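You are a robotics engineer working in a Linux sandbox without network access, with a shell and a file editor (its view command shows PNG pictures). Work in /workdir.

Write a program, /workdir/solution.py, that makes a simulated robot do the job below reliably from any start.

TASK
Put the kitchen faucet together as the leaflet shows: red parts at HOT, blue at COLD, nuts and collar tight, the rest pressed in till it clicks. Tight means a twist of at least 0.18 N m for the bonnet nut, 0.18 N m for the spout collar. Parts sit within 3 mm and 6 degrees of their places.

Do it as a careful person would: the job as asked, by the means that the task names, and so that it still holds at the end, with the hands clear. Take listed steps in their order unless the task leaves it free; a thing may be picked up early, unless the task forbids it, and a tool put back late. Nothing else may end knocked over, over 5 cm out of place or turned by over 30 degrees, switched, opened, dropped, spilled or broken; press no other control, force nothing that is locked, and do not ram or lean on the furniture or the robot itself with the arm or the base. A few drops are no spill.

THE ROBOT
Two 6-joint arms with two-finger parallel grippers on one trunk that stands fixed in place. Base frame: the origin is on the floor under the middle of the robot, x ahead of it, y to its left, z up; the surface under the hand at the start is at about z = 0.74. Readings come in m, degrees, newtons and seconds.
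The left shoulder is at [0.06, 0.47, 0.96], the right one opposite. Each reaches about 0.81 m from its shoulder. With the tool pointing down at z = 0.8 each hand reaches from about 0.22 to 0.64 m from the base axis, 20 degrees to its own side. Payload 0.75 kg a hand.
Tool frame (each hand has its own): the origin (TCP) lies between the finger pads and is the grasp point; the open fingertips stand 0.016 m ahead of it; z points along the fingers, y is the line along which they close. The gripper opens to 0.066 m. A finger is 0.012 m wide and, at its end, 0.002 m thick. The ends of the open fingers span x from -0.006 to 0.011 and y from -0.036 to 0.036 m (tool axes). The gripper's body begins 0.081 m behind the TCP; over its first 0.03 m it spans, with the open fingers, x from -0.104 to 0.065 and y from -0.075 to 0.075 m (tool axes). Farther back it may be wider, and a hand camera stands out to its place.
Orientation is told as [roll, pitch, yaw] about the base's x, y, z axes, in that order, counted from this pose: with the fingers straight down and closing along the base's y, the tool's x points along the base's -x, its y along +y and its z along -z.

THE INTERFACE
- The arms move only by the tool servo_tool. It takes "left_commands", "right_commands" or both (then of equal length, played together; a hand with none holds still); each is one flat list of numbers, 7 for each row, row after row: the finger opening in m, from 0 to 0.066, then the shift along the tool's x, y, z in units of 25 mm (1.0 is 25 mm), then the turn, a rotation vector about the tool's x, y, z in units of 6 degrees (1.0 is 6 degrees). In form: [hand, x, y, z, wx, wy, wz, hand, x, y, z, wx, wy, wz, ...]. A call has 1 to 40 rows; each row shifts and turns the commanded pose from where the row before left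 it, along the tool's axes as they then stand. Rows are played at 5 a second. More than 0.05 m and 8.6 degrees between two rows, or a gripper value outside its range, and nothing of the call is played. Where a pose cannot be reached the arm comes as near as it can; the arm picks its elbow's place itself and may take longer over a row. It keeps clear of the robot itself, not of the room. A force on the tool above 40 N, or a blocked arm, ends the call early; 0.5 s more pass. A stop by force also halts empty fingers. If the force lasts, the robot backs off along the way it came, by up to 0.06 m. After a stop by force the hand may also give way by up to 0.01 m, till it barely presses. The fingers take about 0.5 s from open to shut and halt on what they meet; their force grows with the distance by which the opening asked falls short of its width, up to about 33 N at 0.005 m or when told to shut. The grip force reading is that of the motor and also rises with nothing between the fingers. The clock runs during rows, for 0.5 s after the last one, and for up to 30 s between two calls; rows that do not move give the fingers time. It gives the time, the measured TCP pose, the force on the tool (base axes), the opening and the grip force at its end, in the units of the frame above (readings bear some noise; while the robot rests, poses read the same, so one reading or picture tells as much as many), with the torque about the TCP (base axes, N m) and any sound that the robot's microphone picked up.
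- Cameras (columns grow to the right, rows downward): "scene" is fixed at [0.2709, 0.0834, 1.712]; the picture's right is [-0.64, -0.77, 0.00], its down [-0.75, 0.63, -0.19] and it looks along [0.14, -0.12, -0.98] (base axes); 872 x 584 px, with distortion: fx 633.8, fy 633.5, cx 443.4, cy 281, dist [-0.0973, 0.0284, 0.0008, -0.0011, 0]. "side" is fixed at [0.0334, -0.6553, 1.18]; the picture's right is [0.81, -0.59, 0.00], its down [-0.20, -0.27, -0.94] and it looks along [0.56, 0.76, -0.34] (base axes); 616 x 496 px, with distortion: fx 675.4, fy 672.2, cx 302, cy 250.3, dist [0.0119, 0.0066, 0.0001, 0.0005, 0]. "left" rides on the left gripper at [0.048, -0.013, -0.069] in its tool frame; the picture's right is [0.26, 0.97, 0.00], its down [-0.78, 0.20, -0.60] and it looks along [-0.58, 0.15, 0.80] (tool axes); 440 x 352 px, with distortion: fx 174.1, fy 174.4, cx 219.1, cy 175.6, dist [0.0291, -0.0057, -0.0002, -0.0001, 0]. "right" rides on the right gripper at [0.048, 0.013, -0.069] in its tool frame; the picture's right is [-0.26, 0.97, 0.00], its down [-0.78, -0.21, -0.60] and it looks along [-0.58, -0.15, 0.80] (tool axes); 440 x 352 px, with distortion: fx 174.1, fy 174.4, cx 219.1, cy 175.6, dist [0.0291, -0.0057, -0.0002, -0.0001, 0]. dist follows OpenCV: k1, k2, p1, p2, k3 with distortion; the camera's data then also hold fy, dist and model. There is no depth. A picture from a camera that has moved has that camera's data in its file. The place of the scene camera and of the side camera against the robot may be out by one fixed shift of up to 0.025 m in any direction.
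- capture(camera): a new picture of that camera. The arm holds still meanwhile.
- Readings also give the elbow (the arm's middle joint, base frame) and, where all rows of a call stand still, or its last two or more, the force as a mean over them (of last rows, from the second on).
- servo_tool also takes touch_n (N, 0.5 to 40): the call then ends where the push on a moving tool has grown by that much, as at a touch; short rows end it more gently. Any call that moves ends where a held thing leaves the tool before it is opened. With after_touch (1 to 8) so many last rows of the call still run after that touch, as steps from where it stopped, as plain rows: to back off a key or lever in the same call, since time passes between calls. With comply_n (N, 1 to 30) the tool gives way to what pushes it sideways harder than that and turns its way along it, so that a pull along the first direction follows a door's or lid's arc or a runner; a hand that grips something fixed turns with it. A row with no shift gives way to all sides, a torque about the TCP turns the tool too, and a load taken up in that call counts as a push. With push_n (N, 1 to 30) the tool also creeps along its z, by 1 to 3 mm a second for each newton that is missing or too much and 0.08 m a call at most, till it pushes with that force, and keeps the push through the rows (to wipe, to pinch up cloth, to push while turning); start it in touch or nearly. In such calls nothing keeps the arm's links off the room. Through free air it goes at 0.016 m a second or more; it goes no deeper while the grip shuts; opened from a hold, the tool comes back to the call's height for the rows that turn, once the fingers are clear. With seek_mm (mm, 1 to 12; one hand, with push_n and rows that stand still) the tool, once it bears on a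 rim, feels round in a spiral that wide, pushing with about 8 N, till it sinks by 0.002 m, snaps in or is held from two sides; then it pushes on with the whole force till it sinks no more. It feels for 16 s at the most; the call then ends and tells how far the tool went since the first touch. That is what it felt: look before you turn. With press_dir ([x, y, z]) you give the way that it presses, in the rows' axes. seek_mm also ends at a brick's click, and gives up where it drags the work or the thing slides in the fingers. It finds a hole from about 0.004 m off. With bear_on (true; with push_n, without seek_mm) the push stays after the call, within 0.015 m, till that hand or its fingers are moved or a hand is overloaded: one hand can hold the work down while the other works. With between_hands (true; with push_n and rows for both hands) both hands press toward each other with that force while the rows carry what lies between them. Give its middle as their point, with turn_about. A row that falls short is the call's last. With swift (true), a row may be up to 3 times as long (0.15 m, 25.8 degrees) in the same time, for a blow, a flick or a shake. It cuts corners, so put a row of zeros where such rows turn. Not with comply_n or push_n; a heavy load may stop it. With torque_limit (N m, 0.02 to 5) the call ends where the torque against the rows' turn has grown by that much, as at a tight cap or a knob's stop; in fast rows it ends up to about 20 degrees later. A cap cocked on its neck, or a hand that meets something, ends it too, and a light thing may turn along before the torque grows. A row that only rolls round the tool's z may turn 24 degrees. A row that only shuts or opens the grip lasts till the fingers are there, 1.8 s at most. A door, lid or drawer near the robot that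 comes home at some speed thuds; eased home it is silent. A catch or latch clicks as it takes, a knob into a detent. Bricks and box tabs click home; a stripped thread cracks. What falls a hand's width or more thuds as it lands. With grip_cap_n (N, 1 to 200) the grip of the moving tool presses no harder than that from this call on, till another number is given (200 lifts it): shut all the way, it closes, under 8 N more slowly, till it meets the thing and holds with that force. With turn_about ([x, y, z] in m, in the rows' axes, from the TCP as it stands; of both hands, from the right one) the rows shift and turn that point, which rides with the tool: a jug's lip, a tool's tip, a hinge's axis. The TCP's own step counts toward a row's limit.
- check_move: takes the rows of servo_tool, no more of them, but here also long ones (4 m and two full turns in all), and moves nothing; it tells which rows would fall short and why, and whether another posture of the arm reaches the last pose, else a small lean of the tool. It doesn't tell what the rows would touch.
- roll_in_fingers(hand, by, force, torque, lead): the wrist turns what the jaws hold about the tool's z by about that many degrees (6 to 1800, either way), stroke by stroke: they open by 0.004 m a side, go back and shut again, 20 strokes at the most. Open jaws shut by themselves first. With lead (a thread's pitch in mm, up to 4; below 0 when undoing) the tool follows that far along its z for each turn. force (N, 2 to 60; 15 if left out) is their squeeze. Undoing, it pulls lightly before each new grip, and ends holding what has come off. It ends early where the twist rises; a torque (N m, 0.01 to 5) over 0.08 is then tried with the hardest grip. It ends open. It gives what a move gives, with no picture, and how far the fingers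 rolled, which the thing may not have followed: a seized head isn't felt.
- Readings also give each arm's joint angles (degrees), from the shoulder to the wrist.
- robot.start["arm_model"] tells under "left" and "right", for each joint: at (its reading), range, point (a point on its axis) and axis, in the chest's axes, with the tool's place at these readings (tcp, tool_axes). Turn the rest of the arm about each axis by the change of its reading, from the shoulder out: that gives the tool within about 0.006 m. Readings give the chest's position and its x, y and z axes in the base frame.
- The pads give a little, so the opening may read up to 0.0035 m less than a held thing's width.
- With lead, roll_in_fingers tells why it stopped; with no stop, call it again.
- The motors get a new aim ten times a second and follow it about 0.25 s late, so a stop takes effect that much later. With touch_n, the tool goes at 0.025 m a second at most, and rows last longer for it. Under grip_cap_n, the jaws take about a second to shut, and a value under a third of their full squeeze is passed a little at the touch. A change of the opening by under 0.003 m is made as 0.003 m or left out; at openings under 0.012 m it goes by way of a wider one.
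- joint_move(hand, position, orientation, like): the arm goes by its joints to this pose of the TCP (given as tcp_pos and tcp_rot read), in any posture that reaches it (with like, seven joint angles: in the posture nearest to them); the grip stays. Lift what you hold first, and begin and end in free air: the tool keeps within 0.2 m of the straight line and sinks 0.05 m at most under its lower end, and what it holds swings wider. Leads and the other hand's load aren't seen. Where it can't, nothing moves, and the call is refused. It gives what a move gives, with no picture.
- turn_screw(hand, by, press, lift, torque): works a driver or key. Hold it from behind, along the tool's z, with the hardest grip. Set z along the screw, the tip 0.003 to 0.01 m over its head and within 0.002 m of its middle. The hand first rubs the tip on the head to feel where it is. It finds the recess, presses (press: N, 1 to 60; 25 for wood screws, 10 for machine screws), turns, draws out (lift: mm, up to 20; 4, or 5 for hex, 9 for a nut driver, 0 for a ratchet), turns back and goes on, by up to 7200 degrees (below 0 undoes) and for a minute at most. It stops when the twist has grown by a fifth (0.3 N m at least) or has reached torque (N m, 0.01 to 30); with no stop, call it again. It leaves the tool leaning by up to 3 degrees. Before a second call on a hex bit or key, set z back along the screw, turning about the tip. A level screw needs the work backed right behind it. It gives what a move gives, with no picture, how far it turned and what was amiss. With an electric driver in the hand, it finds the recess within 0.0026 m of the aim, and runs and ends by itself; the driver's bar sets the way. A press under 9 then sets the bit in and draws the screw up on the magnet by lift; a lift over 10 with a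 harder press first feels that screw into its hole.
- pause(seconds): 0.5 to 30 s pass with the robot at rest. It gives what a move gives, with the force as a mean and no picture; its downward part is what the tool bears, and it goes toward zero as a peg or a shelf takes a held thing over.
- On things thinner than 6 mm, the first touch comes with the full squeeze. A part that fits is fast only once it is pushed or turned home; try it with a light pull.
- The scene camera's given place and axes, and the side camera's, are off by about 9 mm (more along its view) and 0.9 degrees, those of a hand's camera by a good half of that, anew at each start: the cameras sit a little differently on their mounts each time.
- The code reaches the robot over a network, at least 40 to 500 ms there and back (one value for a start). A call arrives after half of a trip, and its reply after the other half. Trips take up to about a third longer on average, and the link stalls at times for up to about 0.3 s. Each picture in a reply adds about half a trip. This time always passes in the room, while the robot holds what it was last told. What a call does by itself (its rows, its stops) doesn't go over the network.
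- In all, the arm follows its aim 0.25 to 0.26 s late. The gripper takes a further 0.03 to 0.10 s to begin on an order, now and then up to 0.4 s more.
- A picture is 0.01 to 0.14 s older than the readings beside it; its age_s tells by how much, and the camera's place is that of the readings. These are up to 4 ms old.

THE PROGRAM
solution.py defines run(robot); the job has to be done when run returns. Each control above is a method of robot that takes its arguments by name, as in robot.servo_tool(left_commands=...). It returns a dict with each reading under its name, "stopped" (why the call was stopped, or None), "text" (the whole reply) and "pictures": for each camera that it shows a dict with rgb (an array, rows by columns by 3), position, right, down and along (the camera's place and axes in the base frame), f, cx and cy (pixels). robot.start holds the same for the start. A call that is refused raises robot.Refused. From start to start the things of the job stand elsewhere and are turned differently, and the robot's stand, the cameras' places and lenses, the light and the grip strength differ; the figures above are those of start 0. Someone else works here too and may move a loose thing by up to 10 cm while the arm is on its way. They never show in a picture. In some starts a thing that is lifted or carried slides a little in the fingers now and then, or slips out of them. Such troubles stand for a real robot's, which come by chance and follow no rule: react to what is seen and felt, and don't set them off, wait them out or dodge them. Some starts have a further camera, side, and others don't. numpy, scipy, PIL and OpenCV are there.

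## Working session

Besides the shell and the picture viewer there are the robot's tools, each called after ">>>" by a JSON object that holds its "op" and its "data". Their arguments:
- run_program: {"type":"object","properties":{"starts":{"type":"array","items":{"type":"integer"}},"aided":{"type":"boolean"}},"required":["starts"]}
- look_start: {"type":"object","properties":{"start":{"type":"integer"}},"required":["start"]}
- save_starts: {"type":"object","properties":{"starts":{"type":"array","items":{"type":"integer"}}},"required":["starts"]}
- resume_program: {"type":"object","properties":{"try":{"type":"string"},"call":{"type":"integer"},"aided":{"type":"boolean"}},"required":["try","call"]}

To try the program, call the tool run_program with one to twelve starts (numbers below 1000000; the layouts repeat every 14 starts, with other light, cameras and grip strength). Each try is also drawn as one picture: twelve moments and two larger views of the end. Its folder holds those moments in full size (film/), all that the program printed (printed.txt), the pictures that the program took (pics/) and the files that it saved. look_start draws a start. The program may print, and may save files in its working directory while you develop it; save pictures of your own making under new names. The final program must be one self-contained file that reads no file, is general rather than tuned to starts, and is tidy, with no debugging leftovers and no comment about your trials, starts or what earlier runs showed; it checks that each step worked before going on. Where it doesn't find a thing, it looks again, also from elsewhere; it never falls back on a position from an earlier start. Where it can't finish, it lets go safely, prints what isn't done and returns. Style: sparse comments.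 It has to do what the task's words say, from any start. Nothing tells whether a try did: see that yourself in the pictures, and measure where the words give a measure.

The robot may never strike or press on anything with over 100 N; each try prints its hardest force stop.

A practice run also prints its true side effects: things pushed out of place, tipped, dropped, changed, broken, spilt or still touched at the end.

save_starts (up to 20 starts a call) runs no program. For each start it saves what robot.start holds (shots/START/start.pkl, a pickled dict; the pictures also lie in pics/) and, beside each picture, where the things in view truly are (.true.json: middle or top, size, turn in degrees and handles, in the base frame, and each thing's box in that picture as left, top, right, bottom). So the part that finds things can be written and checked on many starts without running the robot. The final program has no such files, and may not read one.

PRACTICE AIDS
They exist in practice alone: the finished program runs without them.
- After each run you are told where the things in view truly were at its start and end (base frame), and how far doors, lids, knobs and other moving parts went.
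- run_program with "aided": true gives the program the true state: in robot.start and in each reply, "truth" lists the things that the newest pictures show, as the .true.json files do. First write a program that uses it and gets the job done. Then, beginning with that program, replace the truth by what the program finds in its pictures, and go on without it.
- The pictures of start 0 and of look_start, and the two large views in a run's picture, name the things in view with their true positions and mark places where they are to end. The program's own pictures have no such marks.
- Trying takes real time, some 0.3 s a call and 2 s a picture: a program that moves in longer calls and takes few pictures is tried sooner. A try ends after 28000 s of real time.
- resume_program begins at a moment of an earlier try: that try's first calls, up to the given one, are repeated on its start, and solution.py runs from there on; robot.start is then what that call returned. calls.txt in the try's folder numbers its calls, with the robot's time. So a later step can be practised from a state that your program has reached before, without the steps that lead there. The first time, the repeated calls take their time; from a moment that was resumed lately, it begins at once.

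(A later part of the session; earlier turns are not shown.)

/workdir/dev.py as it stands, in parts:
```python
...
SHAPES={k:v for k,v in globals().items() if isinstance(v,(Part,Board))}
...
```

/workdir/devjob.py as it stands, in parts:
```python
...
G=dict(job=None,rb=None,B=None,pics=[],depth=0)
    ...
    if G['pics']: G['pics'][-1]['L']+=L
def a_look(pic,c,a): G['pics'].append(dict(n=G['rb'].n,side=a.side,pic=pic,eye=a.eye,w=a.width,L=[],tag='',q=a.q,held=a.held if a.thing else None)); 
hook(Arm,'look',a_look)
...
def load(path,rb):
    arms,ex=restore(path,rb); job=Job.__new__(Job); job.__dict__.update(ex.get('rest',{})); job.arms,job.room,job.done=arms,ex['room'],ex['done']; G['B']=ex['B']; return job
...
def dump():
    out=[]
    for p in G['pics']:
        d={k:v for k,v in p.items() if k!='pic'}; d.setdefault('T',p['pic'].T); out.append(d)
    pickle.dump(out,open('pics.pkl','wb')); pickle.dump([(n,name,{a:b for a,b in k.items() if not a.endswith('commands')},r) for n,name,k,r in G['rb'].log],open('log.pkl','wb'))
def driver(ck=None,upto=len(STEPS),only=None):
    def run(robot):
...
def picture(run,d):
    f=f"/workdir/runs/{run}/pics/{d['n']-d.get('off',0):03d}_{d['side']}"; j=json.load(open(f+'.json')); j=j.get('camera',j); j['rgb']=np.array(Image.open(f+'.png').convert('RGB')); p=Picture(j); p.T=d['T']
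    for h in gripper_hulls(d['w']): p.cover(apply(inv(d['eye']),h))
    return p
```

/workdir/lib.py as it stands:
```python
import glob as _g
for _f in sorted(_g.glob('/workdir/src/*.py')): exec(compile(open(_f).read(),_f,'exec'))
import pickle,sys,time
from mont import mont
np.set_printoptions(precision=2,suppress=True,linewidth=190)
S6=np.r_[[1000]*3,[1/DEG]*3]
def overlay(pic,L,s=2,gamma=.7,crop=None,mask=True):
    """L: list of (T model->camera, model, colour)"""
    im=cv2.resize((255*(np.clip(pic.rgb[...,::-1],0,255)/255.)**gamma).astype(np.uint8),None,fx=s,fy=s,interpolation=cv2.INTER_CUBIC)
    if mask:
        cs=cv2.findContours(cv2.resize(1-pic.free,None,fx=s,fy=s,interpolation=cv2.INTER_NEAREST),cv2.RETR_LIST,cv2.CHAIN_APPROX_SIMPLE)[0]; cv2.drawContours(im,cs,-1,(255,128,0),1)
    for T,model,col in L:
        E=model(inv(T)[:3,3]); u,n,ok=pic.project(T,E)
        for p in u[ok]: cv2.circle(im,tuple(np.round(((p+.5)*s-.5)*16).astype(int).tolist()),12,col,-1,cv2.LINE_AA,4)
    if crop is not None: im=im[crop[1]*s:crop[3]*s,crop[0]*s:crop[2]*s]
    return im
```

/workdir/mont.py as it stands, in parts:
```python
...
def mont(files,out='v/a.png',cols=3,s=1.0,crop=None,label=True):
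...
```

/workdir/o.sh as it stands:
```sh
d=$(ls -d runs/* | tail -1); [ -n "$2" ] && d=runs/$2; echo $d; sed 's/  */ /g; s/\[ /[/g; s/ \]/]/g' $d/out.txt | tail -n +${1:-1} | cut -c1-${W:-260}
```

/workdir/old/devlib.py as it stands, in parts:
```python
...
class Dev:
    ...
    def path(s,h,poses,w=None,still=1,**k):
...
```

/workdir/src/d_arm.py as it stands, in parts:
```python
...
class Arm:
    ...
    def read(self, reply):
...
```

View /workdir/start0/pics/000_scene.png

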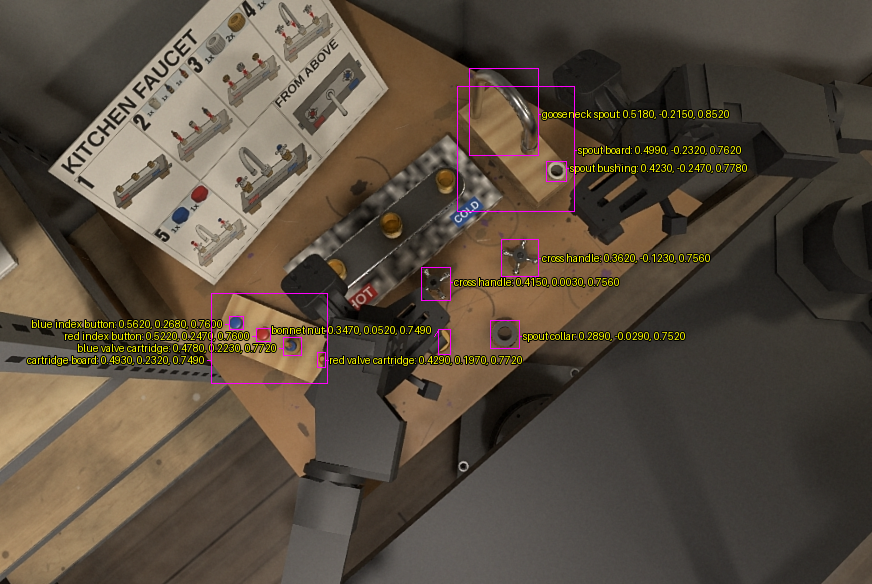

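```bash
cd /workdir && W=190 sh o.sh 23 026_start31 | head -45; echo ......; W=190 sh o.sh 269 026_start31 | head -60
```

```text
runs/026_start31
78 t174 STEP 1 red cartridge cpu 57
78 t174 pick left red cartridge [-100.2 219.3 744.3] az -30 lean 10 strain 0.1
81 t183 locate reg- q 0.66 s 87 alt [1.4 0.9] d [-0.5 0.4 0.0] | true-est [0.6 -0.6 -0.3] yaw 18 tilt 0
83 t186 locate reg- q 0.65 s 85 alt [] d [-0.1 0.3 0.0] | true-est [0.7 -1.0 -0.2] yaw 18 tilt 0
85 t188 locate reg- q 0.54 s 71 alt [] d [-0.1 -0.3 -0.0] | true-est [0.8 -0.6 -0.3] yaw 18 tilt 0
86 t190 grip l F[-5.2 4.0 2.4] Mz -0.07 w 22.9 33.2 
86 t190 TROUBLE Lost the fingers closed to 23 mm
121 t271 stock 16 pics: cartridge board [-31.2 242.2 740.7], spout board [-31.7 -214.6 740.4], spout [40.5 -186.7 741.7], bonnet nut [-101.0 23.1 740.2], bonnet nut [-185.0 195.3 740.3], spo
121 t271 pick left red cartridge [-99.3 220.0 744.3] az -30 lean 10 strain 0.1
124 t309 locate reg- q 0.68 s 89 alt [1.4 0.9] d [-0.3 0.3 0.0] | true-est [0.4 -0.1 -0.2] yaw 15 tilt 0
128 t313 locate reg- q 0.70 s 91 alt [] d [-0.2 0.3 0.0] | true-est [0.6 -0.4 -0.2] yaw 15 tilt 0
133 t319 locate reg- q 0.57 s 75 alt [] d [0.1 -0.0 0.0] | true-est [0.5 -0.4 -0.2] yaw 15 tilt 0
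134 t321 grip l F[-3.7 3.5 2.0] Mz -0.11 w 22.9 32.8 
134 t321 TROUBLE Lost the fingers closed to 23 mm
169 t402 stock 16 pics: cartridge board [-30.7 242.5 740.6], spout board [-31.6 -214.5 740.4], spout [40.4 -186.5 741.7], bonnet nut [-100.9 23.1 740.2], bonnet nut [-184.8 195.4 740.3], spo
169 t402 pick left red cartridge [-99.3 220.5 744.3] az -30 lean 10 strain 0.1
172 t437 locate reg- q 0.70 s 92 alt [0.9 1.4] d [-0.7 0.6 0.0] | true-est [0.8 0.0 -0.3] yaw 15 tilt 0
174 t440 locate reg- q 0.58 s 75 alt [] d [0.4 -0.2 0.0] | true-est [0.4 0.2 -0.3] yaw 15 tilt 0
180 t448 locate reg- q 0.55 s 72 alt [] d [-0.5 0.2 0.0] | true-est [0.9 0.1 -0.3] yaw 15 tilt 0
182 t452 grip l F[1.0 -1.4 3.7] Mz -0.06 w 23.1 32.8 
182 t452 TROUBLE Lost the fingers closed to 23 mm
217 t545 stock 16 pics: cartridge board [-30.7 242.5 740.7], spout board [-31.7 -214.6 740.5], spout [40.1 -186.5 741.6], bonnet nut [-101.0 23.1 740.3], bonnet nut [-185.1 195.4 740.4], spo
217 t545 pick left red cartridge [-99.0 220.8 744.2] az -30 lean 10 strain 0.1
220 t584 locate reg- q 0.69 s 91 alt [1.0 0.8] d [-0.8 0.4 0.0] | true-est [0.6 -0.1 -0.2] yaw 15 tilt 0
222 t587 locate reg- q 0.66 s 85 alt [] d [0.2 -0.3 0.0] | true-est [0.4 0.2 -0.2] yaw 15 tilt 0
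226 t592 locate reg- q 0.62 s 81 alt [] d [0.2 0.5 0.0] | true-est [0.2 -0.2 -0.3] yaw 15 tilt 0
227 t595 grip l F[5.2 -2.7 -0.8] Mz -0.12 w 14.3 32.8 
230 t599 inspect reg[-0.2 0.4 0.3] q 0.55 s 47 d [-0.5 0.1 -0.9 0.1 -0.0 -0.0] w 14.3 foot[-102.1 117.5 -52.2] tilt[0.2 0.1] | true-est [0.9 0.0 -0.8] yaw 15 tilt 2
232 t605 inspect reg[0.2 -0.3 0.3] q 0.55 s 47 d [-0.1 0.1 0.2 0.0 -0.1 0.0] w 14.3 foot[-1.1 0.8 17.3] tilt[0.4 -0.1] | true-est [0.1 -0.1 -1.3] yaw 1 tilt 2
238 t613 inspect reg[0.0 0.1 -0.1] q 0.63 s 52 d [0.0 -0.0 -0.2 0.0 -0.0 -0.0] w 14.3 foot[1.0 -0.6 5.8] tilt[-0.4 0.2] | true-est [-1.0 0.3 -0.8] yaw 1 tilt 1
241 t617 inspect reg[-0.2 -0.2 0.1] q 0.62 s 52 d [-0.0 -0.0 0.1 -0.0 0.0 0.0] w 14.3 foot[-0.3 -0.2 2.4] tilt[-0.3 0.0] | true-est [-0.7 0.9 -0.4] yaw 1 tilt 1
242 t620 push 0 l F[-0.6 0.1 1.5] Mz -0.03 w 14.3 foot[0.2 -0.2 -4.4] tilt[0.2 0.3] 
243 t623 push 0 l F[3.8 -1.4 3.4] Mz 0.09 w 14.3 foot[0.3 -0.3 -24.7] tilt[0.0 0.1] 
244 t624 push 4 l F[2.3 -0.8 8.3] Mz -0.06 w 14.3 foot[0.2 -0.3 -24.9] tilt[0.0 0.2] 
245 t626 push 8 l F[1.6 -0.9 10.6] Mz 0.10 w 14.3 foot[-0.0 -0.1 -25.1] tilt[0.0 0.0] 
246 t628 push 12 l F[1.7 -1.3 14.2] Mz 0.06 w 14.3 foot[0.1 0.0 -25.0] tilt[0.0 0.0] 
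247 t629 push 16 l F[5.6 -2.0 17.6] Mz -0.01 w 14.3 foot[0.1 0.2 -25.1] tilt[-0.1 -0.2] 
248 t632 push 0 l F[6.8 -4.0 6.8] Mz -0.15 w 14.3 foot[-0.0 -0.1 -25.1] tilt[0.1 0.0] 
251 t636 CHECK red cartridge reg[0.0 0.2 0.0] rise 0.6 q 0.61 yaw -15.0 | true-est [0.0 0.7 0.0] yaw 1 tilt 0
251 t636 STEP 2 blue cartridge cpu 215
251 t636 pick left blue cartridge [-47.6 236.8 744.4] az -30 lean 0 strain 0.0
253 t646 locate reg[0.0 0.2 0.1] q 0.84 s 111 alt [0.9 0.7] d [-0.1 -0.1 0.0] | true-est [-0.4 0.5 -0.4] yaw 18 tilt 0
255 t649 locate reg- q 0.79 s 103 alt [] d [0.1 0.1 0.0] | true-est [-0.5 0.4 -0.3] yaw 18 tilt 0
257 t652 locate reg- q 0.70 s 91 alt [] d [0.0 -0.3 0.0] | true-est [-0.5 0.7 -0.2] yaw 18 tilt 0
......
runs/026_start31
958 t2050 STEP 9 red button cpu 266
958 t2050 pick left red button [-0.7 252.2 753.0] az -30 lean 20 strain 3.1
961 t2061 locate reg- q 0.83 s 33 alt [0.7 0.0] d [-0.5 0.1 0.0] | true-est [0.0 0.0 0.1] yaw 18 tilt 0
963 t2064 locate reg- q 0.80 s 32 alt [] d [-0.7 0.5 0.0] | true-est [0.7 -0.5 0.2] yaw 18 tilt 0
968 t2071 locate reg- q 0.68 s 27 alt [] d [0.4 0.0 0.0] | true-est [0.3 -0.5 0.2] yaw 18 tilt 0
971 t2076 grip l F[-6.8 2.5 2.5] Mz -0.06 w 17.2 32.9 
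974 t2080 inspect reg- q 0.49 s 11 d [0.0 -0.0 0.1 -0.0 -0.0 0.0] w 17.2 foot[-2.0 153.4 -45.5] tilt[0.1 -0.5] | true-est [-0.2 0.3 0.5] yaw 18 tilt 1
976 t2085 inspect reg[-0.0 -1.0 0.3] q 0.59 s 13 d [0.1 -0.0 0.2 0.0 0.0 -0.0] w 17.2 foot[-0.8 1.1 62.6] tilt[-0.1 -0.4] | true-est [-0.2 -0.4 0.4] yaw 3 tilt 1
982 t2093 inspect-SLID reg[0.3 0.0 0.1] q 0.63 s 14 d [-0.7 0.1 1.9 -0.0 -7.9 0.0] w 17.2 foot[0.9 -1.2 46.7] tilt[-5.3 5.6] | true-est [-1.9 1.9 2.3] yaw 3 tilt 0
987 t2099 inspect reg[-0.1 0.3 0.0] q 0.63 s 14 d [0.1 0.1 -0.0 -0.0 0.0 0.0] w 17.2 foot[0.3 -0.2 50.1] tilt[-2.2 2.3] | true-est [-1.3 1.9 0.9] yaw 2 tilt 5
992 t2106 inspect reg[-0.1 0.1 -0.2] q 0.63 s 14 d [0.1 -0.0 -0.1 -0.0 0.0 0.0] w 17.2 foot[-0.2 -0.7 50.4] tilt[-0.8 1.3] | true-est [-0.8 1.3 0.6] yaw 1 tilt 7
997 t2112 inspect reg[0.1 -0.1 -0.1] q 0.59 s 13 d [0.0 -0.0 -0.1 0.0 -0.0 -0.0] w 17.2 foot[-0.6 -0.9 50.0] tilt[-0.7 1.3] | true-est [-1.4 0.6 -0.0] yaw 1 tilt 7
1002 t2120 push 0 l F[-7.2 6.2 -1.0] Mz -0.09 w 17.2 foot[0.4 0.5 45.5] tilt[-0.0 0.4] 
1003 t2122 push 0 l F[-7.0 6.3 -0.5] Mz 0.00 w 17.2 foot[-0.1 1.1 45.4] tilt[-0.0 0.1] 
1004 t2123 push 4 l F[7.2 -4.8 9.5] Mz 0.06 w 17.2 foot[0.0 0.8 44.8] tilt[-0.1 0.1] 
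1005 t2125 push 8 l F[-1.7 1.4 9.0] Mz 0.07 w 17.2 foot[-0.0 0.8 44.8] tilt[-0.0 0.1] 
1006 t2126 push 12 l F[5.9 -4.2 17.4] Mz 0.06 w 17.2 foot[0.1 0.8 44.7] tilt[-0.1 0.1] 
1007 t2128 push 16 l F[-0.8 1.4 16.6] Mz 0.11 w 17.2 foot[-0.0 1.0 44.7] tilt[-0.0 0.0] 
1008 t2130 push 20 l F[-2.4 2.3 18.4] Mz 0.03 w 17.2 foot[-0.1 1.0 44.8] tilt[-0.1 -0.1] 
1009 t2131 push 24 l F[3.3 -2.8 25.0] Mz -0.01 w 17.2 foot[-0.3 1.1 44.6] tilt[-0.1 -0.2] 
1010 t2133 push 28 l F[15.0 -11.7 30.9] Mz 0.04 w 17.2 foot[0.1 1.1 44.2] tilt[-0.1 -0.1] 
1011 t2134 push 32 l F[6.4 -4.6 31.6] Mz 0.03 w 17.2 foot[0.0 1.2 44.1] tilt[-0.1 -0.1] 
1012 t2137 push 0 l F[3.4 -3.3 5.5] Mz 0.00 w 17.2 foot[-0.7 0.4 44.3] tilt[0.2 -0.1] 
1013 t2139 push 0 l F[-9.8 8.7 -0.3] Mz -0.04 w 17.2 foot[-0.4 0.1 44.2] tilt[0.2 -0.1] 
1014 t2141 push 0 l F[-0.6 0.4 -4.6] Mz -0.07 w 17.2 foot[-0.4 0.1 53.3] tilt[-0.1 0.1] 
1015 t2141 inspect reg[0.1 0.2 -0.1] q 0.57 s 12 d [-0.5 0.0 -0.2 0.0 -0.0 -0.0] w 17.2 foot[0.2 -0.1 53.9] tilt[-0.1 0.1] | true-est [-1.2 0.8 0.1] yaw 2 tilt 9
1019 t2145 inspect reg[-0.2 0.3 -0.1] q 0.61 s 13 d [0.0 0.0 0.0 -0.0 0.0 0.0] w 17.2 foot[-0.2 -0.3 50.2] tilt[0.1 0.0] | true-est [-0.8 1.0 0.8] yaw 2 tilt 9
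1020 t2148 push 0 l F[-1.8 0.4 3.9] Mz 0.04 w 17.2 foot[0.1 -0.3 45.4] tilt[-0.1 0.1] 
1021 t2149 push 0 l F[-9.0 7.0 -0.5] Mz 0.04 w 17.2 foot[-0.1 -0.1 45.5] tilt[-0.1 0.1] 
1022 t2151 push 4 l F[0.8 -2.3 5.3] Mz 0.03 w 17.2 foot[0.1 0.0 45.4] tilt[-0.2 0.2] 
1023 t2152 push 8 l F[4.4 -3.8 12.4] Mz 0.02 w 17.2 foot[-0.0 0.1 45.4] tilt[-0.1 0.1] 
1024 t2154 push 12 l F[4.5 -3.8 14.7] Mz -0.08 w 17.2 foot[-0.0 0.2 45.4] tilt[-0.1 0.1] 
1025 t2156 push 16 l F[6.5 -5.7 19.1] Mz -0.05 w 17.2 foot[-0.1 0.3 45.4] tilt[-0.1 0.1] 
1026 t2157 push 20 l F[9.6 -7.1 24.1] Mz 0.04 w 17.2 foot[-0.1 0.3 45.3] tilt[-0.0 0.0] 
1027 t2159 push 24 l F[11.5 -8.1 26.8] Mz 0.10 w 17.2 foot[-0.1 0.3 45.3] tilt[-0.0 0.0] 
1028 t2160 push 28 l F[6.1 -4.0 28.5] Mz -0.02 w 17.2 foot[-0.2 0.4 45.2] tilt[-0.0 0.0] 
1029 t2162 push 32 l F[-3.9 2.4 28.6] Mz 0.06 w 17.2 foot[-0.7 1.0 44.8] tilt[0.1 -0.2] 
1030 t2165 push 0 l F[6.0 -5.2 8.5] Mz 0.00 w 17.2 foot[-0.9 0.7 44.8] tilt[0.0 -0.0] 
1031 t2166 push 0 l F[-9.9 7.4 -1.4] Mz -0.04 w 17.2 foot[0.0 -0.1 44.3] tilt[0.1 -0.1] 
1032 t2168 push 0 l F[9.1 -5.8 -1.2] Mz -0.01 w 17.2 foot[1.0 -1.1 54.8] tilt[-0.4 0.3] 
1033 t2168 inspect reg[0.1 -0.7 0.3] q 0.56 s 11 d [-0.6 0.0 -0.5 -0.0 -0.0 0.0] w 17.2 foot[1.0 -1.0 54.5] tilt[-0.3 0.2] | true-est [-1.0 0.7 1.5] yaw 1 tilt 6
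1039 t2176 inspect reg[-0.2 0.2 0.4] q 0.58 s 12 d [-0.0 -0.0 0.3 0.0 -0.0 -0.0] w 17.2 foot[-0.6 -1.4 47.5] tilt[0.1 -0.1] | true-est [-1.3 1.1 1.5] yaw 2 tilt 7
1041 t2178 inspect reg[-0.1 -0.1 -0.3] q 0.57 s 11 d [0.0 0.0 -0.2 -0.0 0.0 0.0] w 17.2 foot[-0.6 -1.2 50.7] tilt[-0.1 0.0] | true-est [-1.4 0.9 1.3] yaw 2 tilt 6
1042 t2181 push 0 l F[0.5 -1.6 3.4] Mz 0.08 w 17.2 foot[-0.4 -1.6 46.0] tilt[-0.0 -0.0] 
1043 t2182 push 0 l F[7.3 -6.6 3.4] Mz 0.08 w 17.2 foot[-0.7 -1.7 44.5] tilt[0.1 0.2] 
1044 t2184 push 4 l F[6.6 -5.4 9.5] Mz -0.01 w 17.2 foot[-0.5 -1.6 44.4] tilt[0.1 0.2] 
1045 t2185 push 8 l F[-3.7 3.0 7.8] Mz -0.01 w 17.2 foot[-0.5 -1.3 44.5] tilt[-0.0 0.1] 
1046 t2187 push 12 l F[9.2 -5.3 14.5] Mz -0.11 w 17.2 foot[-0.6 -1.1 44.2] tilt[-0.0 0.1] 
1047 t2188 push 16 l F[-0.3 0.5 15.4] Mz -0.11 w 17.2 foot[-0.5 -0.8 44.0] tilt[-0.0 0.0] 
1048 t2190 push 20 l F[-2.3 3.0 17.9] Mz -0.09 w 17.2 foot[-0.6 -0.7 44.0] tilt[0.1 -0.0] 
1049 t2191 push 24 l F[13.0 -9.9 28.1] Mz 0.11 w 17.2 foot[-0.5 -0.5 43.9] tilt[0.1 -0.1] 
1050 t2193 push 28 l F[14.1 -11.3 31.2] Mz -0.14 w 17.4 foot[-0.2 -0.5 43.3] tilt[0.0 -0.1] 
1051 t2194 push 32 l F[6.3 -4.1 30.7] Mz -0.02 w 17.2 foot[-0.4 -0.5 43.2] tilt[0.0 -0.1] 
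1052 t2198 push 0 l F[6.9 -4.5 7.5] Mz -0.06 w 17.2 foot[-0.5 -0.7 43.3] tilt[0.0 0.1] 
1053 t2199 push 0 l F[-10.5 7.7 -0.6] Mz 0.06 w 17.2 foot[-0.2 -1.2 43.4] tilt[0.1 -0.0] 
1054 t2201 push 0 l F[6.6 -4.8 -2.7] Mz 0.09 w 17.2 foot[0.1 -1.7 54.8] tilt[-0.3 0.3] 
1055 t2201 inspect reg[0.1 0.1 -0.1] q 0.42 s 9 d [-0.8 -0.0 -0.3 0.0 -0.0 -0.0] w 17.2 foot[0.8 -2.3 55.5] tilt[-0.3 0.4] | true-est [-1.8 1.9 1.5] yaw 1 tilt 7
1061 t2209 inspect reg[0.1 -0.1 0.0] q 0.54 s 11 d [0.2 0.0 -0.0 -0.0 0.0 0.0] w 17.2 foot[1.6 1.4 50.6] tilt[-0.3 -0.1] | true-est [-1.6 1.3 1.4] yaw 0 tilt 8
1066 t2215 inspect reg[0.1 -0.0 -0.3] q 0.59 s 12 d [0.0 -0.0 0.0 0.0 -0.0 -0.0] w 17.2 foot[-0.4 0.8 48.9] tilt[0.1 -0.1] | true-est [-1.6 0.9 1.1] yaw 0 tilt 8
```

```bash
cd /workdir && W=190 sh o.sh 1 026_start38 | grep -A40 "STEP 6" | head -60; echo; W=400 sh o.sh 1 026_start32 | head -8;  W=400 sh o.sh 1 026_start36 | head -8
```

```text
754 t1820 STEP 6 spout cpu 190
754 t1820 pick right spout [91.6 -213.7 741.9] az 77 lean 45 strain 3.0
756 t1830 locate reg[0.4 -0.1 -0.1] q 0.81 s 100 alt [3.9 4.0] d [1.8 -0.6 0.8] | true-est [0.1 -0.3 0.1] yaw 2 tilt 1
758 t1834 locate reg[-0.3 0.2 -0.0] q 0.86 s 83 alt [] d [0.4 -1.0 -1.6] | true-est [-0.4 0.7 0.1] yaw 2 tilt 1
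760 t1838 locate reg- q 0.89 s 75 alt [] d [0.6 -0.4 0.2] | true-est [-1.0 1.1 0.1] yaw 2 tilt 1
761 t1841 grip r F[-0.0 -0.5 2.9] Mz 0.11 w 17.1 32.5 
765 t1848 inspect reg[0.1 -0.2 0.3] q 0.51 s 49 d [0.8 -0.0 -1.1 -0.2 0.2 0.2] w 17.1 foot[89.3 -115.8 -48.0] tilt[-0.7 0.7] yaw 2.6 | true-est [2.3 0.8 -44.0] yaw 0 tilt 1
769 t1858 inspect-SLID reg[0.1 -0.1 -0.0] q 0.43 s 135 d [-2.7 -0.0 -1.0 0.6 15.0 -0.2] w 17.1 foot[-2.6 -25.9 33.8] tilt[3.5 15.0] yaw -0.2 | true-est [6.6 17.1 -48.8] yaw 4 tilt 14
776 t1870 inspect-SLID reg[-0.4 0.2 0.0] q 0.45 s 141 d [1.0 0.2 -2.3 0.3 16.2 -0.1] w 17.1 foot[-7.3 -23.2 25.6] tilt[3.8 15.3] yaw 0.1 | true-est [7.3 20.3 -46.6] yaw 12 tilt 18
776 t1870 TROUBLE Trouble the right hand can't reach [-0. -0.01 0.94]
777 t1875 push 0 r F[-0.4 0.5 -6.3] Mz -0.07 w 17.1 foot[-8.4 -24.7 57.4] tilt[4.1 15.7] yaw 0.1 
777 t1875 set_down [-166.7 7.1 740.0]
781 t1891 inspect-SLID reg[-0.2 0.3 -0.0] q 0.48 s 42 d [-10.4 -0.1 8.4 0.1 19.3 0.3] w 17.4 foot[-184.5 14.6 -38.9] tilt[17.4 -5.7] yaw -88.9 | true-est [17.0 -7.1 -56.1] yaw -79 tilt 4
781 t1891 TROUBLE Trouble the right hand can't reach [-0.18 0.01 0.82]
782 t1895 set_down [-166.7 7.1 740.0]
782 t1895 TROUBLE Trouble the right hand can't reach [-0.16 0.02 0.85]
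783 t1898 set_down [-166.7 7.1 740.0]
783 t1898 TROUBLE Trouble the right hand can't reach [-0.16 0.02 0.85]
784 t1901 set_down [-166.7 7.1 740.0]
784 t1901 TROUBLE Trouble the right hand can't reach [-0.16 0.02 0.85]
785 t1904 set_down [-166.7 7.1 740.0]
785 t1904 TROUBLE Trouble the right hand can't reach [-0.16 0.02 0.85]
786 t1907 set_down [-166.7 7.1 740.0]
786 t1907 TROUBLE Trouble the right hand can't reach [-0.16 0.02 0.85]
787 t1910 set_down [-166.7 7.1 740.0]
787 t1910 TROUBLE Trouble the right hand can't reach [-0.16 0.02 0.85]
788 t1913 set_down [-166.7 7.1 740.0]
788 t1913 TROUBLE Trouble the right hand can't reach [-0.16 0.02 0.85]
789 t1916 set_down [-166.7 7.1 740.0]
789 t1916 TROUBLE Trouble the right hand can't reach [-0.16 0.02 0.85]
790 t1919 GAVE UP gave up on the spout
790 t1919 set_down [-166.7 7.1 740.0]
Traceback (most recent call last):
 File "/workdir/devjob.py", line 122, in run
 job.leave(); final(); log('END done',job.done,f'cpu {time.process_time()-t0:.0f}'); print('done',job.done)
 ~~~~~~~~~^^
 File "/workdir/src/f_job.py", line 394, in leave
 self.set_down(arm, self.clearings(arm.thing)[0])
 ~~~~~~~~~~~~~^^^^^^^^^^^^^^^^^^^^^^^^^^^^^^^^^^^
 File "/workdir/devjob.py", line 30, in g
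 r=f(*a,**k)

runs/026_start32
39 t82 stock 16 pics: cartridge board [-10.9 259.6 740.8], spout board [-39.0 -252.7 740.8], spout [31.9 -219.7 742.0], bonnet nut [-234.4 26.4 740.3], bonnet nut [-154.5 242.6 740.3], spout collar [-88.8 155.4 740.6], cross handle [-125.4 -53.1 740.5], cross handle [-190.3 -234.0 740.3], red cartridge [-83.0 262.9 744.2], blue cartridge [-27.8 260.5 744.1], red button [21.5 258.6 753.0], blue but
39 t82 B [-509.4 -0.5 0.0] 0.0
39 t82 STEP 0 spout bushing cpu 38
39 t82 TROUBLE Lost no spout bushing in sight
73 t188 stock 16 pics: cartridge board [-11.0 259.7 740.7], spout board [-38.9 -252.7 740.6], spout [32.3 -219.9 741.9], bonnet nut [-234.7 26.6 740.5], bonnet nut [-154.9 242.7 740.2], spout collar [-88.8 155.4 740.5], cross handle [-125.4 -53.2 740.4], cross handle [-190.3 -234.2 740.2], red cartridge [-83.2 262.9 744.0], blue cartridge [-27.9 260.7 743.9], red button [21.0 258.4 752.9], blue bu
73 t188 TROUBLE Lost no spout bushing in sight
107 t293 stock 16 pics: cartridge board [-11.0 259.5 740.8], spout board [-38.9 -252.6 740.6], spout [32.8 -220.1 741.8], bonnet nut [-234.7 26.5 740.5], bonnet nut [-154.8 242.6 740.2], spout collar [-88.8 155.4 740.6], cross handle [-125.3 -53.1 740.4], cross handle [-190.1 -233.9 740.2], red cartridge [-83.2 262.8 744.2], blue cartridge [-27.9 260.6 744.0], red button [21.2 258.2 753.0], blue b
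runs/026_start36
39 t82 stock 16 pics: cartridge board [-22.4 281.1 740.7], spout board [-87.9 -260.8 740.7], spout [-12.9 -245.6 741.9], bonnet nut [-220.3 46.0 740.5], bonnet nut [-161.0 187.4 740.3], spout collar [-114.4 118.5 740.5], cross handle [-93.5 12.9 740.4], cross handle [-201.7 -61.5 740.3], red cartridge [-95.2 280.1 743.9], blue cartridge [-39.8 280.8 744.1], red button [9.8 281.4 753.0], blue butto
39 t82 B [-509.4 -0.9 0.0] 0.1
39 t82 STEP 0 spout bushing cpu 40
39 t82 TROUBLE Lost no spout bushing in sight
73 t189 stock 16 pics: cartridge board [-22.5 281.0 740.7], spout board [-87.8 -260.4 740.3], spout [-11.8 -246.3 741.8], bonnet nut [-220.5 46.2 740.3], bonnet nut [-160.7 187.2 740.4], spout collar [-114.4 118.3 740.5], cross handle [-93.6 13.0 740.4], cross handle [-202.2 -61.7 740.2], red cartridge [-94.9 279.6 743.9], blue cartridge [-39.7 280.7 744.0], red button [9.9 281.5 753.0], blue butt
73 t189 TROUBLE Lost no spout bushing in sight
107 t296 stock 16 pics: cartridge board [-22.6 281.2 740.6], spout board [-87.7 -260.6 740.3], bonnet nut [-220.5 46.2 740.2], bonnet nut [-160.8 187.5 740.3], spout collar [-114.3 118.3 740.5], cross handle [-93.6 13.2 740.3], cross handle [-202.0 -62.1 740.0], red cartridge [-95.0 279.8 743.9], blue cartridge [-39.8 280.7 744.1], red button [9.8 281.3 753.0], blue button [56.0 283.1 753.0]
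```

```bash
cd /workdir && cat > t42.py <<'E'
from devjob import *
run=sys.argv[1]; ns=[int(x) for x in sys.argv[2].split(',')]; s=float(sys.argv[3]) if len(sys.argv)>3 else 2
crop=eval(sys.argv[4]) if len(sys.argv)>4 else None
D=pickle.load(open(f'runs/{run}/pics.pkl','rb')); ims=[]
for d in D:
    if d['n'] in ns:
        p=picture(run,d); L=[(inv(p.T)@T,SHAPES[k],(0,255,0)) for k,T in d['L']]
        im=overlay(p,L,int(s),crop=crop); cv2.putText(im,f"{d['n']} {d['tag']}",(5,15),0,.5,(0,255,255),1); ims.append(im)
mont(ims,cols=int(sys.argv[5]) if len(sys.argv)>5 else 2)
E
rm -f v/*.png; python t42.py 026_start31 968,976,982,997 4 "(150,110,330,270)"
```

```text
Traceback (most recent call last):
  File "/workdir/t42.py", line 7, in <module>
    p=picture(run,d); L=[(inv(p.T)@T,SHAPES[k],(0,255,0)) for k,T in d['L']]
  File "/workdir/devjob.py", line 127, in picture
    f=f"/workdir/runs/{run}/pics/{d['n']-d.get('off',0):03d}_{d['side']}"; j=json.load(open(f+'.json')); j=j.get('camera',j); j['rgb']=np.array(Image.open(f+'.png').convert('RGB')); p=Picture(j); p.T=d['T']
                                                                                       ~~~~^^^^^^^^^^^
FileNotFoundError: [Errno 2] No such file or directory: '/workdir/runs/026_start31/pics/968_left.json'
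```

```bash
cd /workdir && ls runs/026_start31/ runs/026_start31/pics | head -30; ls runs/026_start31/pics | wc -l;  ls runs/026_start31/pics | tail -8; ls runs/026_start38/pics | tail -8; ls runs/026_start38/pics | wc -l; du -sh runs; df -h /workdir | tail -1; W=900 sh o.sh 1 026_start38 | head -3
```

```text
runs/026_start31/:
calls.txt
ck_0.pkl
ck_1.pkl
ck_2.pkl
ck_3.pkl
ck_4.pkl
ck_5.pkl
ck_6.pkl
ck_7.pkl
ck_8.pkl
ck_9.pkl
film
film.png
log.pkl
out.txt
pics
pics.pkl
printed.txt
solution.py

runs/026_start31/pics:
000_left.json
000_left.png
000_right.json
000_right.png
000_scene.json
000_scene.png
000_side.json
000_side.png
564
983_left.json
983_left.png
986_right.json
986_right.png
989_right.json
989_right.png
995_right.json
995_right.png
828_left.json
828_left.png
834_right.json
834_right.png
835_left.json
835_left.png
840_right.json
840_right.png
230
1.5G	runs
/dev/vda        252G  3.2G   79G   4% /
runs/026_start38
39 t99 stock 16 pics: cartridge board [-6.3 246.2 740.6], spout board [19.0 -235.5 740.6], spout [92.3 -214.3 741.9], bonnet nut [-189.0 78.1 740.0], bonnet nut [-183.7 235.9 740.3], spout collar [-91.7 99.2 740.3], cross handle [-117.2 -86.2 740.3], cross handle [-192.6 -229.9 740.1], spout bushing [-56.5 -254.5 764.2], red cartridge [-78.3 236.8 744.2], blue cartridge [-23.6 244.1 744.1], red button [25.7 250.8 753.0], blue button [71.2 257.2 753.0]
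39 t99 B [-509.3 -0.6 0.0] 0.1
```

```bash
cd /workdir && python - <<'E'
import re
s=open('devjob.py').read()
s=s.replace('''f=f"/workdir/runs/{run}/pics/{d['n']-d.get('off',0):03d}_{d['side']}"; j=''','''f=d['file']; j=''')
s+='''
def pictures(run):
    import glob
    D=pickle.load(open(f'/workdir/runs/{run}/pics.pkl','rb'))
    F=sorted((f[:-5] for f in glob.glob(f'/workdir/runs/{run}/pics/*.json') if f.endswith(('left.json','right.json')) and not os.path.basename(f).startswith('000')),key=lambda f:int(os.path.basename(f).split('_')[0]))
    for d,f in zip(D,F): d['file']=f; assert f.endswith(d['side']),(d['n'],f)
    return D
'''
s=s.replace("G['pics'].append(dict(n=G['rb'].n,side=a.side,pic=pic,","G['pics'].append(dict(n=G['rb'].n,side=a.side,T=pic.T,")
s=s.replace("""    out=[]
    for p in G['pics']:
        d={k:v for k,v in p.items() if k!='pic'}; d.setdefault('T',p['pic'].T); out.append(d)
    pickle.dump(out,""","    pickle.dump(G['pics'],")
open('devjob.py','w').write(s)
s=open('t42.py').read()
s=s.replace("pickle.load(open(f'runs/{run}/pics.pkl','rb'))","pictures(run)")
open('t42.py','w').write(s)
E
head -5 runs/026_start31/calls.txt; tail -3 runs/026_start31/calls.txt; rm -f v/*.png; python t42.py 026_start31 968,976,982,997 4 "(150,110,330,270)"
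```

```text
1 1.7 s joint_move
2 3.2 s joint_move
3 4.8 s joint_move
4 6.3 s joint_move
5 9.4 s servo_tool
1821 3368.2 s capture
1822 3368.9 s capture
1823 3369.5 s capture
```

View /workdir/v/a.png

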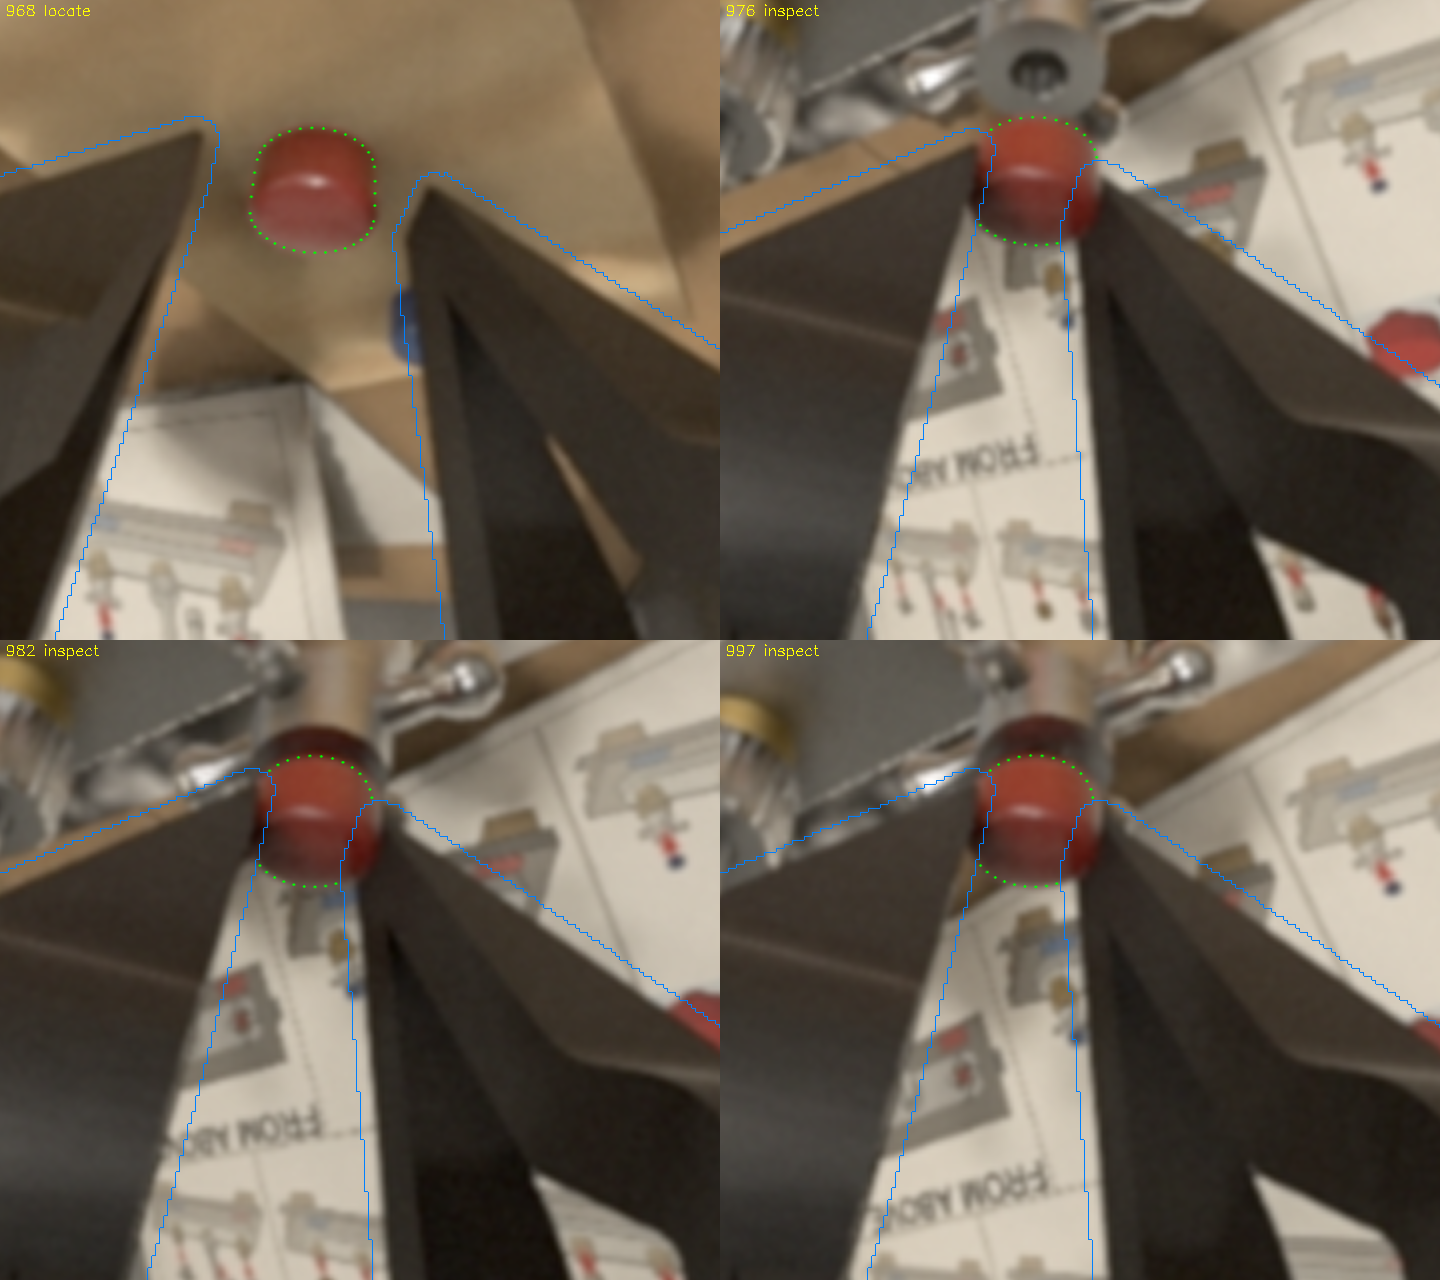

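```bash
cd /workdir && rm -f v/*.png; python t42.py 026_start38 760,765,768,769 2 ; python - <<'E'
import pickle
L=pickle.load(open('/workdir/runs/026_start38/log.pkl','rb'))
for n,name,k,r in L:
    if 760<=n<=770:
        t=[(x['centre'],x['foot_top_z'],x['tilt']) for x in r.get('truth') or [] if x['name'] in('gooseneck spout','spout board')]
        print(n,name,r.get('time'),r.get('right_tcp_pos'),r.get('right_force'),r.get('right_width'),r.get('right_gripper_force'),r.get('heard'),r.get('stopped'),t)
E
tail -12 runs/026_start38/printed.txt
```

```text
760 capture None None None None None None None [([0.546, -0.217, 0.852], [0.742, 0.961], 1), ([0.528, -0.235, 0.762], [0.74, 0.784], 0)]
761 servo_tool 1841.2 [0.5957, -0.2182, 0.8314] [-1.7, 0.2, 3.1] 0.0171 32.5 None None [([0.546, -0.217, 0.852], [0.742, 0.961], 1), ([0.528, -0.235, 0.762], [0.74, 0.784], 0)]
762 servo_tool 1843.6 [0.5947, -0.2186, 0.8459] [1.8, 0.3, -8.7] 0.0171 32.8 None None [([0.545, -0.217, 0.866], [0.757, 0.975], 1), ([0.527, -0.236, 0.762], [0.74, 0.784], 0)]
763 servo_tool 1845.8 [0.594, -0.2189, 0.8594] [1.3, 0.6, -7.5] 0.0171 32.8 None None [([0.544, -0.218, 0.88], [0.771, 0.989], 1), ([0.526, -0.237, 0.762], [0.74, 0.784], 0)]
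764 servo_tool 1848.0 [0.594, -0.2178, 0.8768] [1.3, 0.1, -6.3] 0.0171 33.1 None None [([0.544, -0.217, 0.852], [0.743, 0.961], 1), ([0.525, -0.237, 0.762], [0.74, 0.784], 0)]
765 capture None None None None None None None [([0.544, -0.217, 0.852], [0.743, 0.961], 1), ([0.525, -0.237, 0.762], [0.74, 0.784], 0)]
766 servo_tool 1854.4 [0.5091, -0.0047, 0.9554] [1.5, -1.4, 1.7] 0.0171 33.0 None None [([0.458, -0.013, 0.934], [0.822, 1.046], 13), ([0.524, -0.238, 0.762], [0.74, 0.784], 0)]
767 servo_tool 1858.0 [0.5087, -0.0048, 0.9544] [1.0, -1.5, 0.9] 0.0171 33.6 None None [([0.457, -0.013, 0.933], [0.821, 1.046], 13), ([0.524, -0.238, 0.762], [0.74, 0.784], 0)]
768 capture None None None None None None None [([0.457, -0.013, 0.933], [0.821, 1.045], 13), ([0.524, -0.238, 0.762], [0.74, 0.784], 0)]
769 capture None None None None None None None [([0.457, -0.013, 0.933], [0.82, 1.045], 14), ([0.524, -0.238, 0.762], [0.74, 0.784], 0)]
770 servo_tool 1863.2 [0.5058, -0.0056, 0.938] [10.3, 5.9, -3.5] 0.0171 33.2 None None [([0.457, -0.018, 0.923], [0.808, 1.038], 16), ([0.524, -0.238, 0.762], [0.74, 0.784], 0)]
  File "/workdir/devjob.py", line 30, in g
    r=f(*a,**k)
  File "/workdir/src/f_job.py", line 269, in set_down
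    self.travel(arm, at(.03))
    ~~~~~~~~~~~^^^^^^^^^^^^^^
  File "/workdir/src/f_job.py", line 98, in travel
    self.room.travel(arm, goal, opening)
    ~~~~~~~~~~~~~~~~^^^^^^^^^^^^^^^^^^^^
  File "/workdir/src/e_room.py", line 63, in travel
    raise Trouble(f"the {arm.side} hand can't reach {goal[:3, 3].round(3)}")
lib.Trouble: the right hand can't reach [-0.16  0.02  0.85]
```

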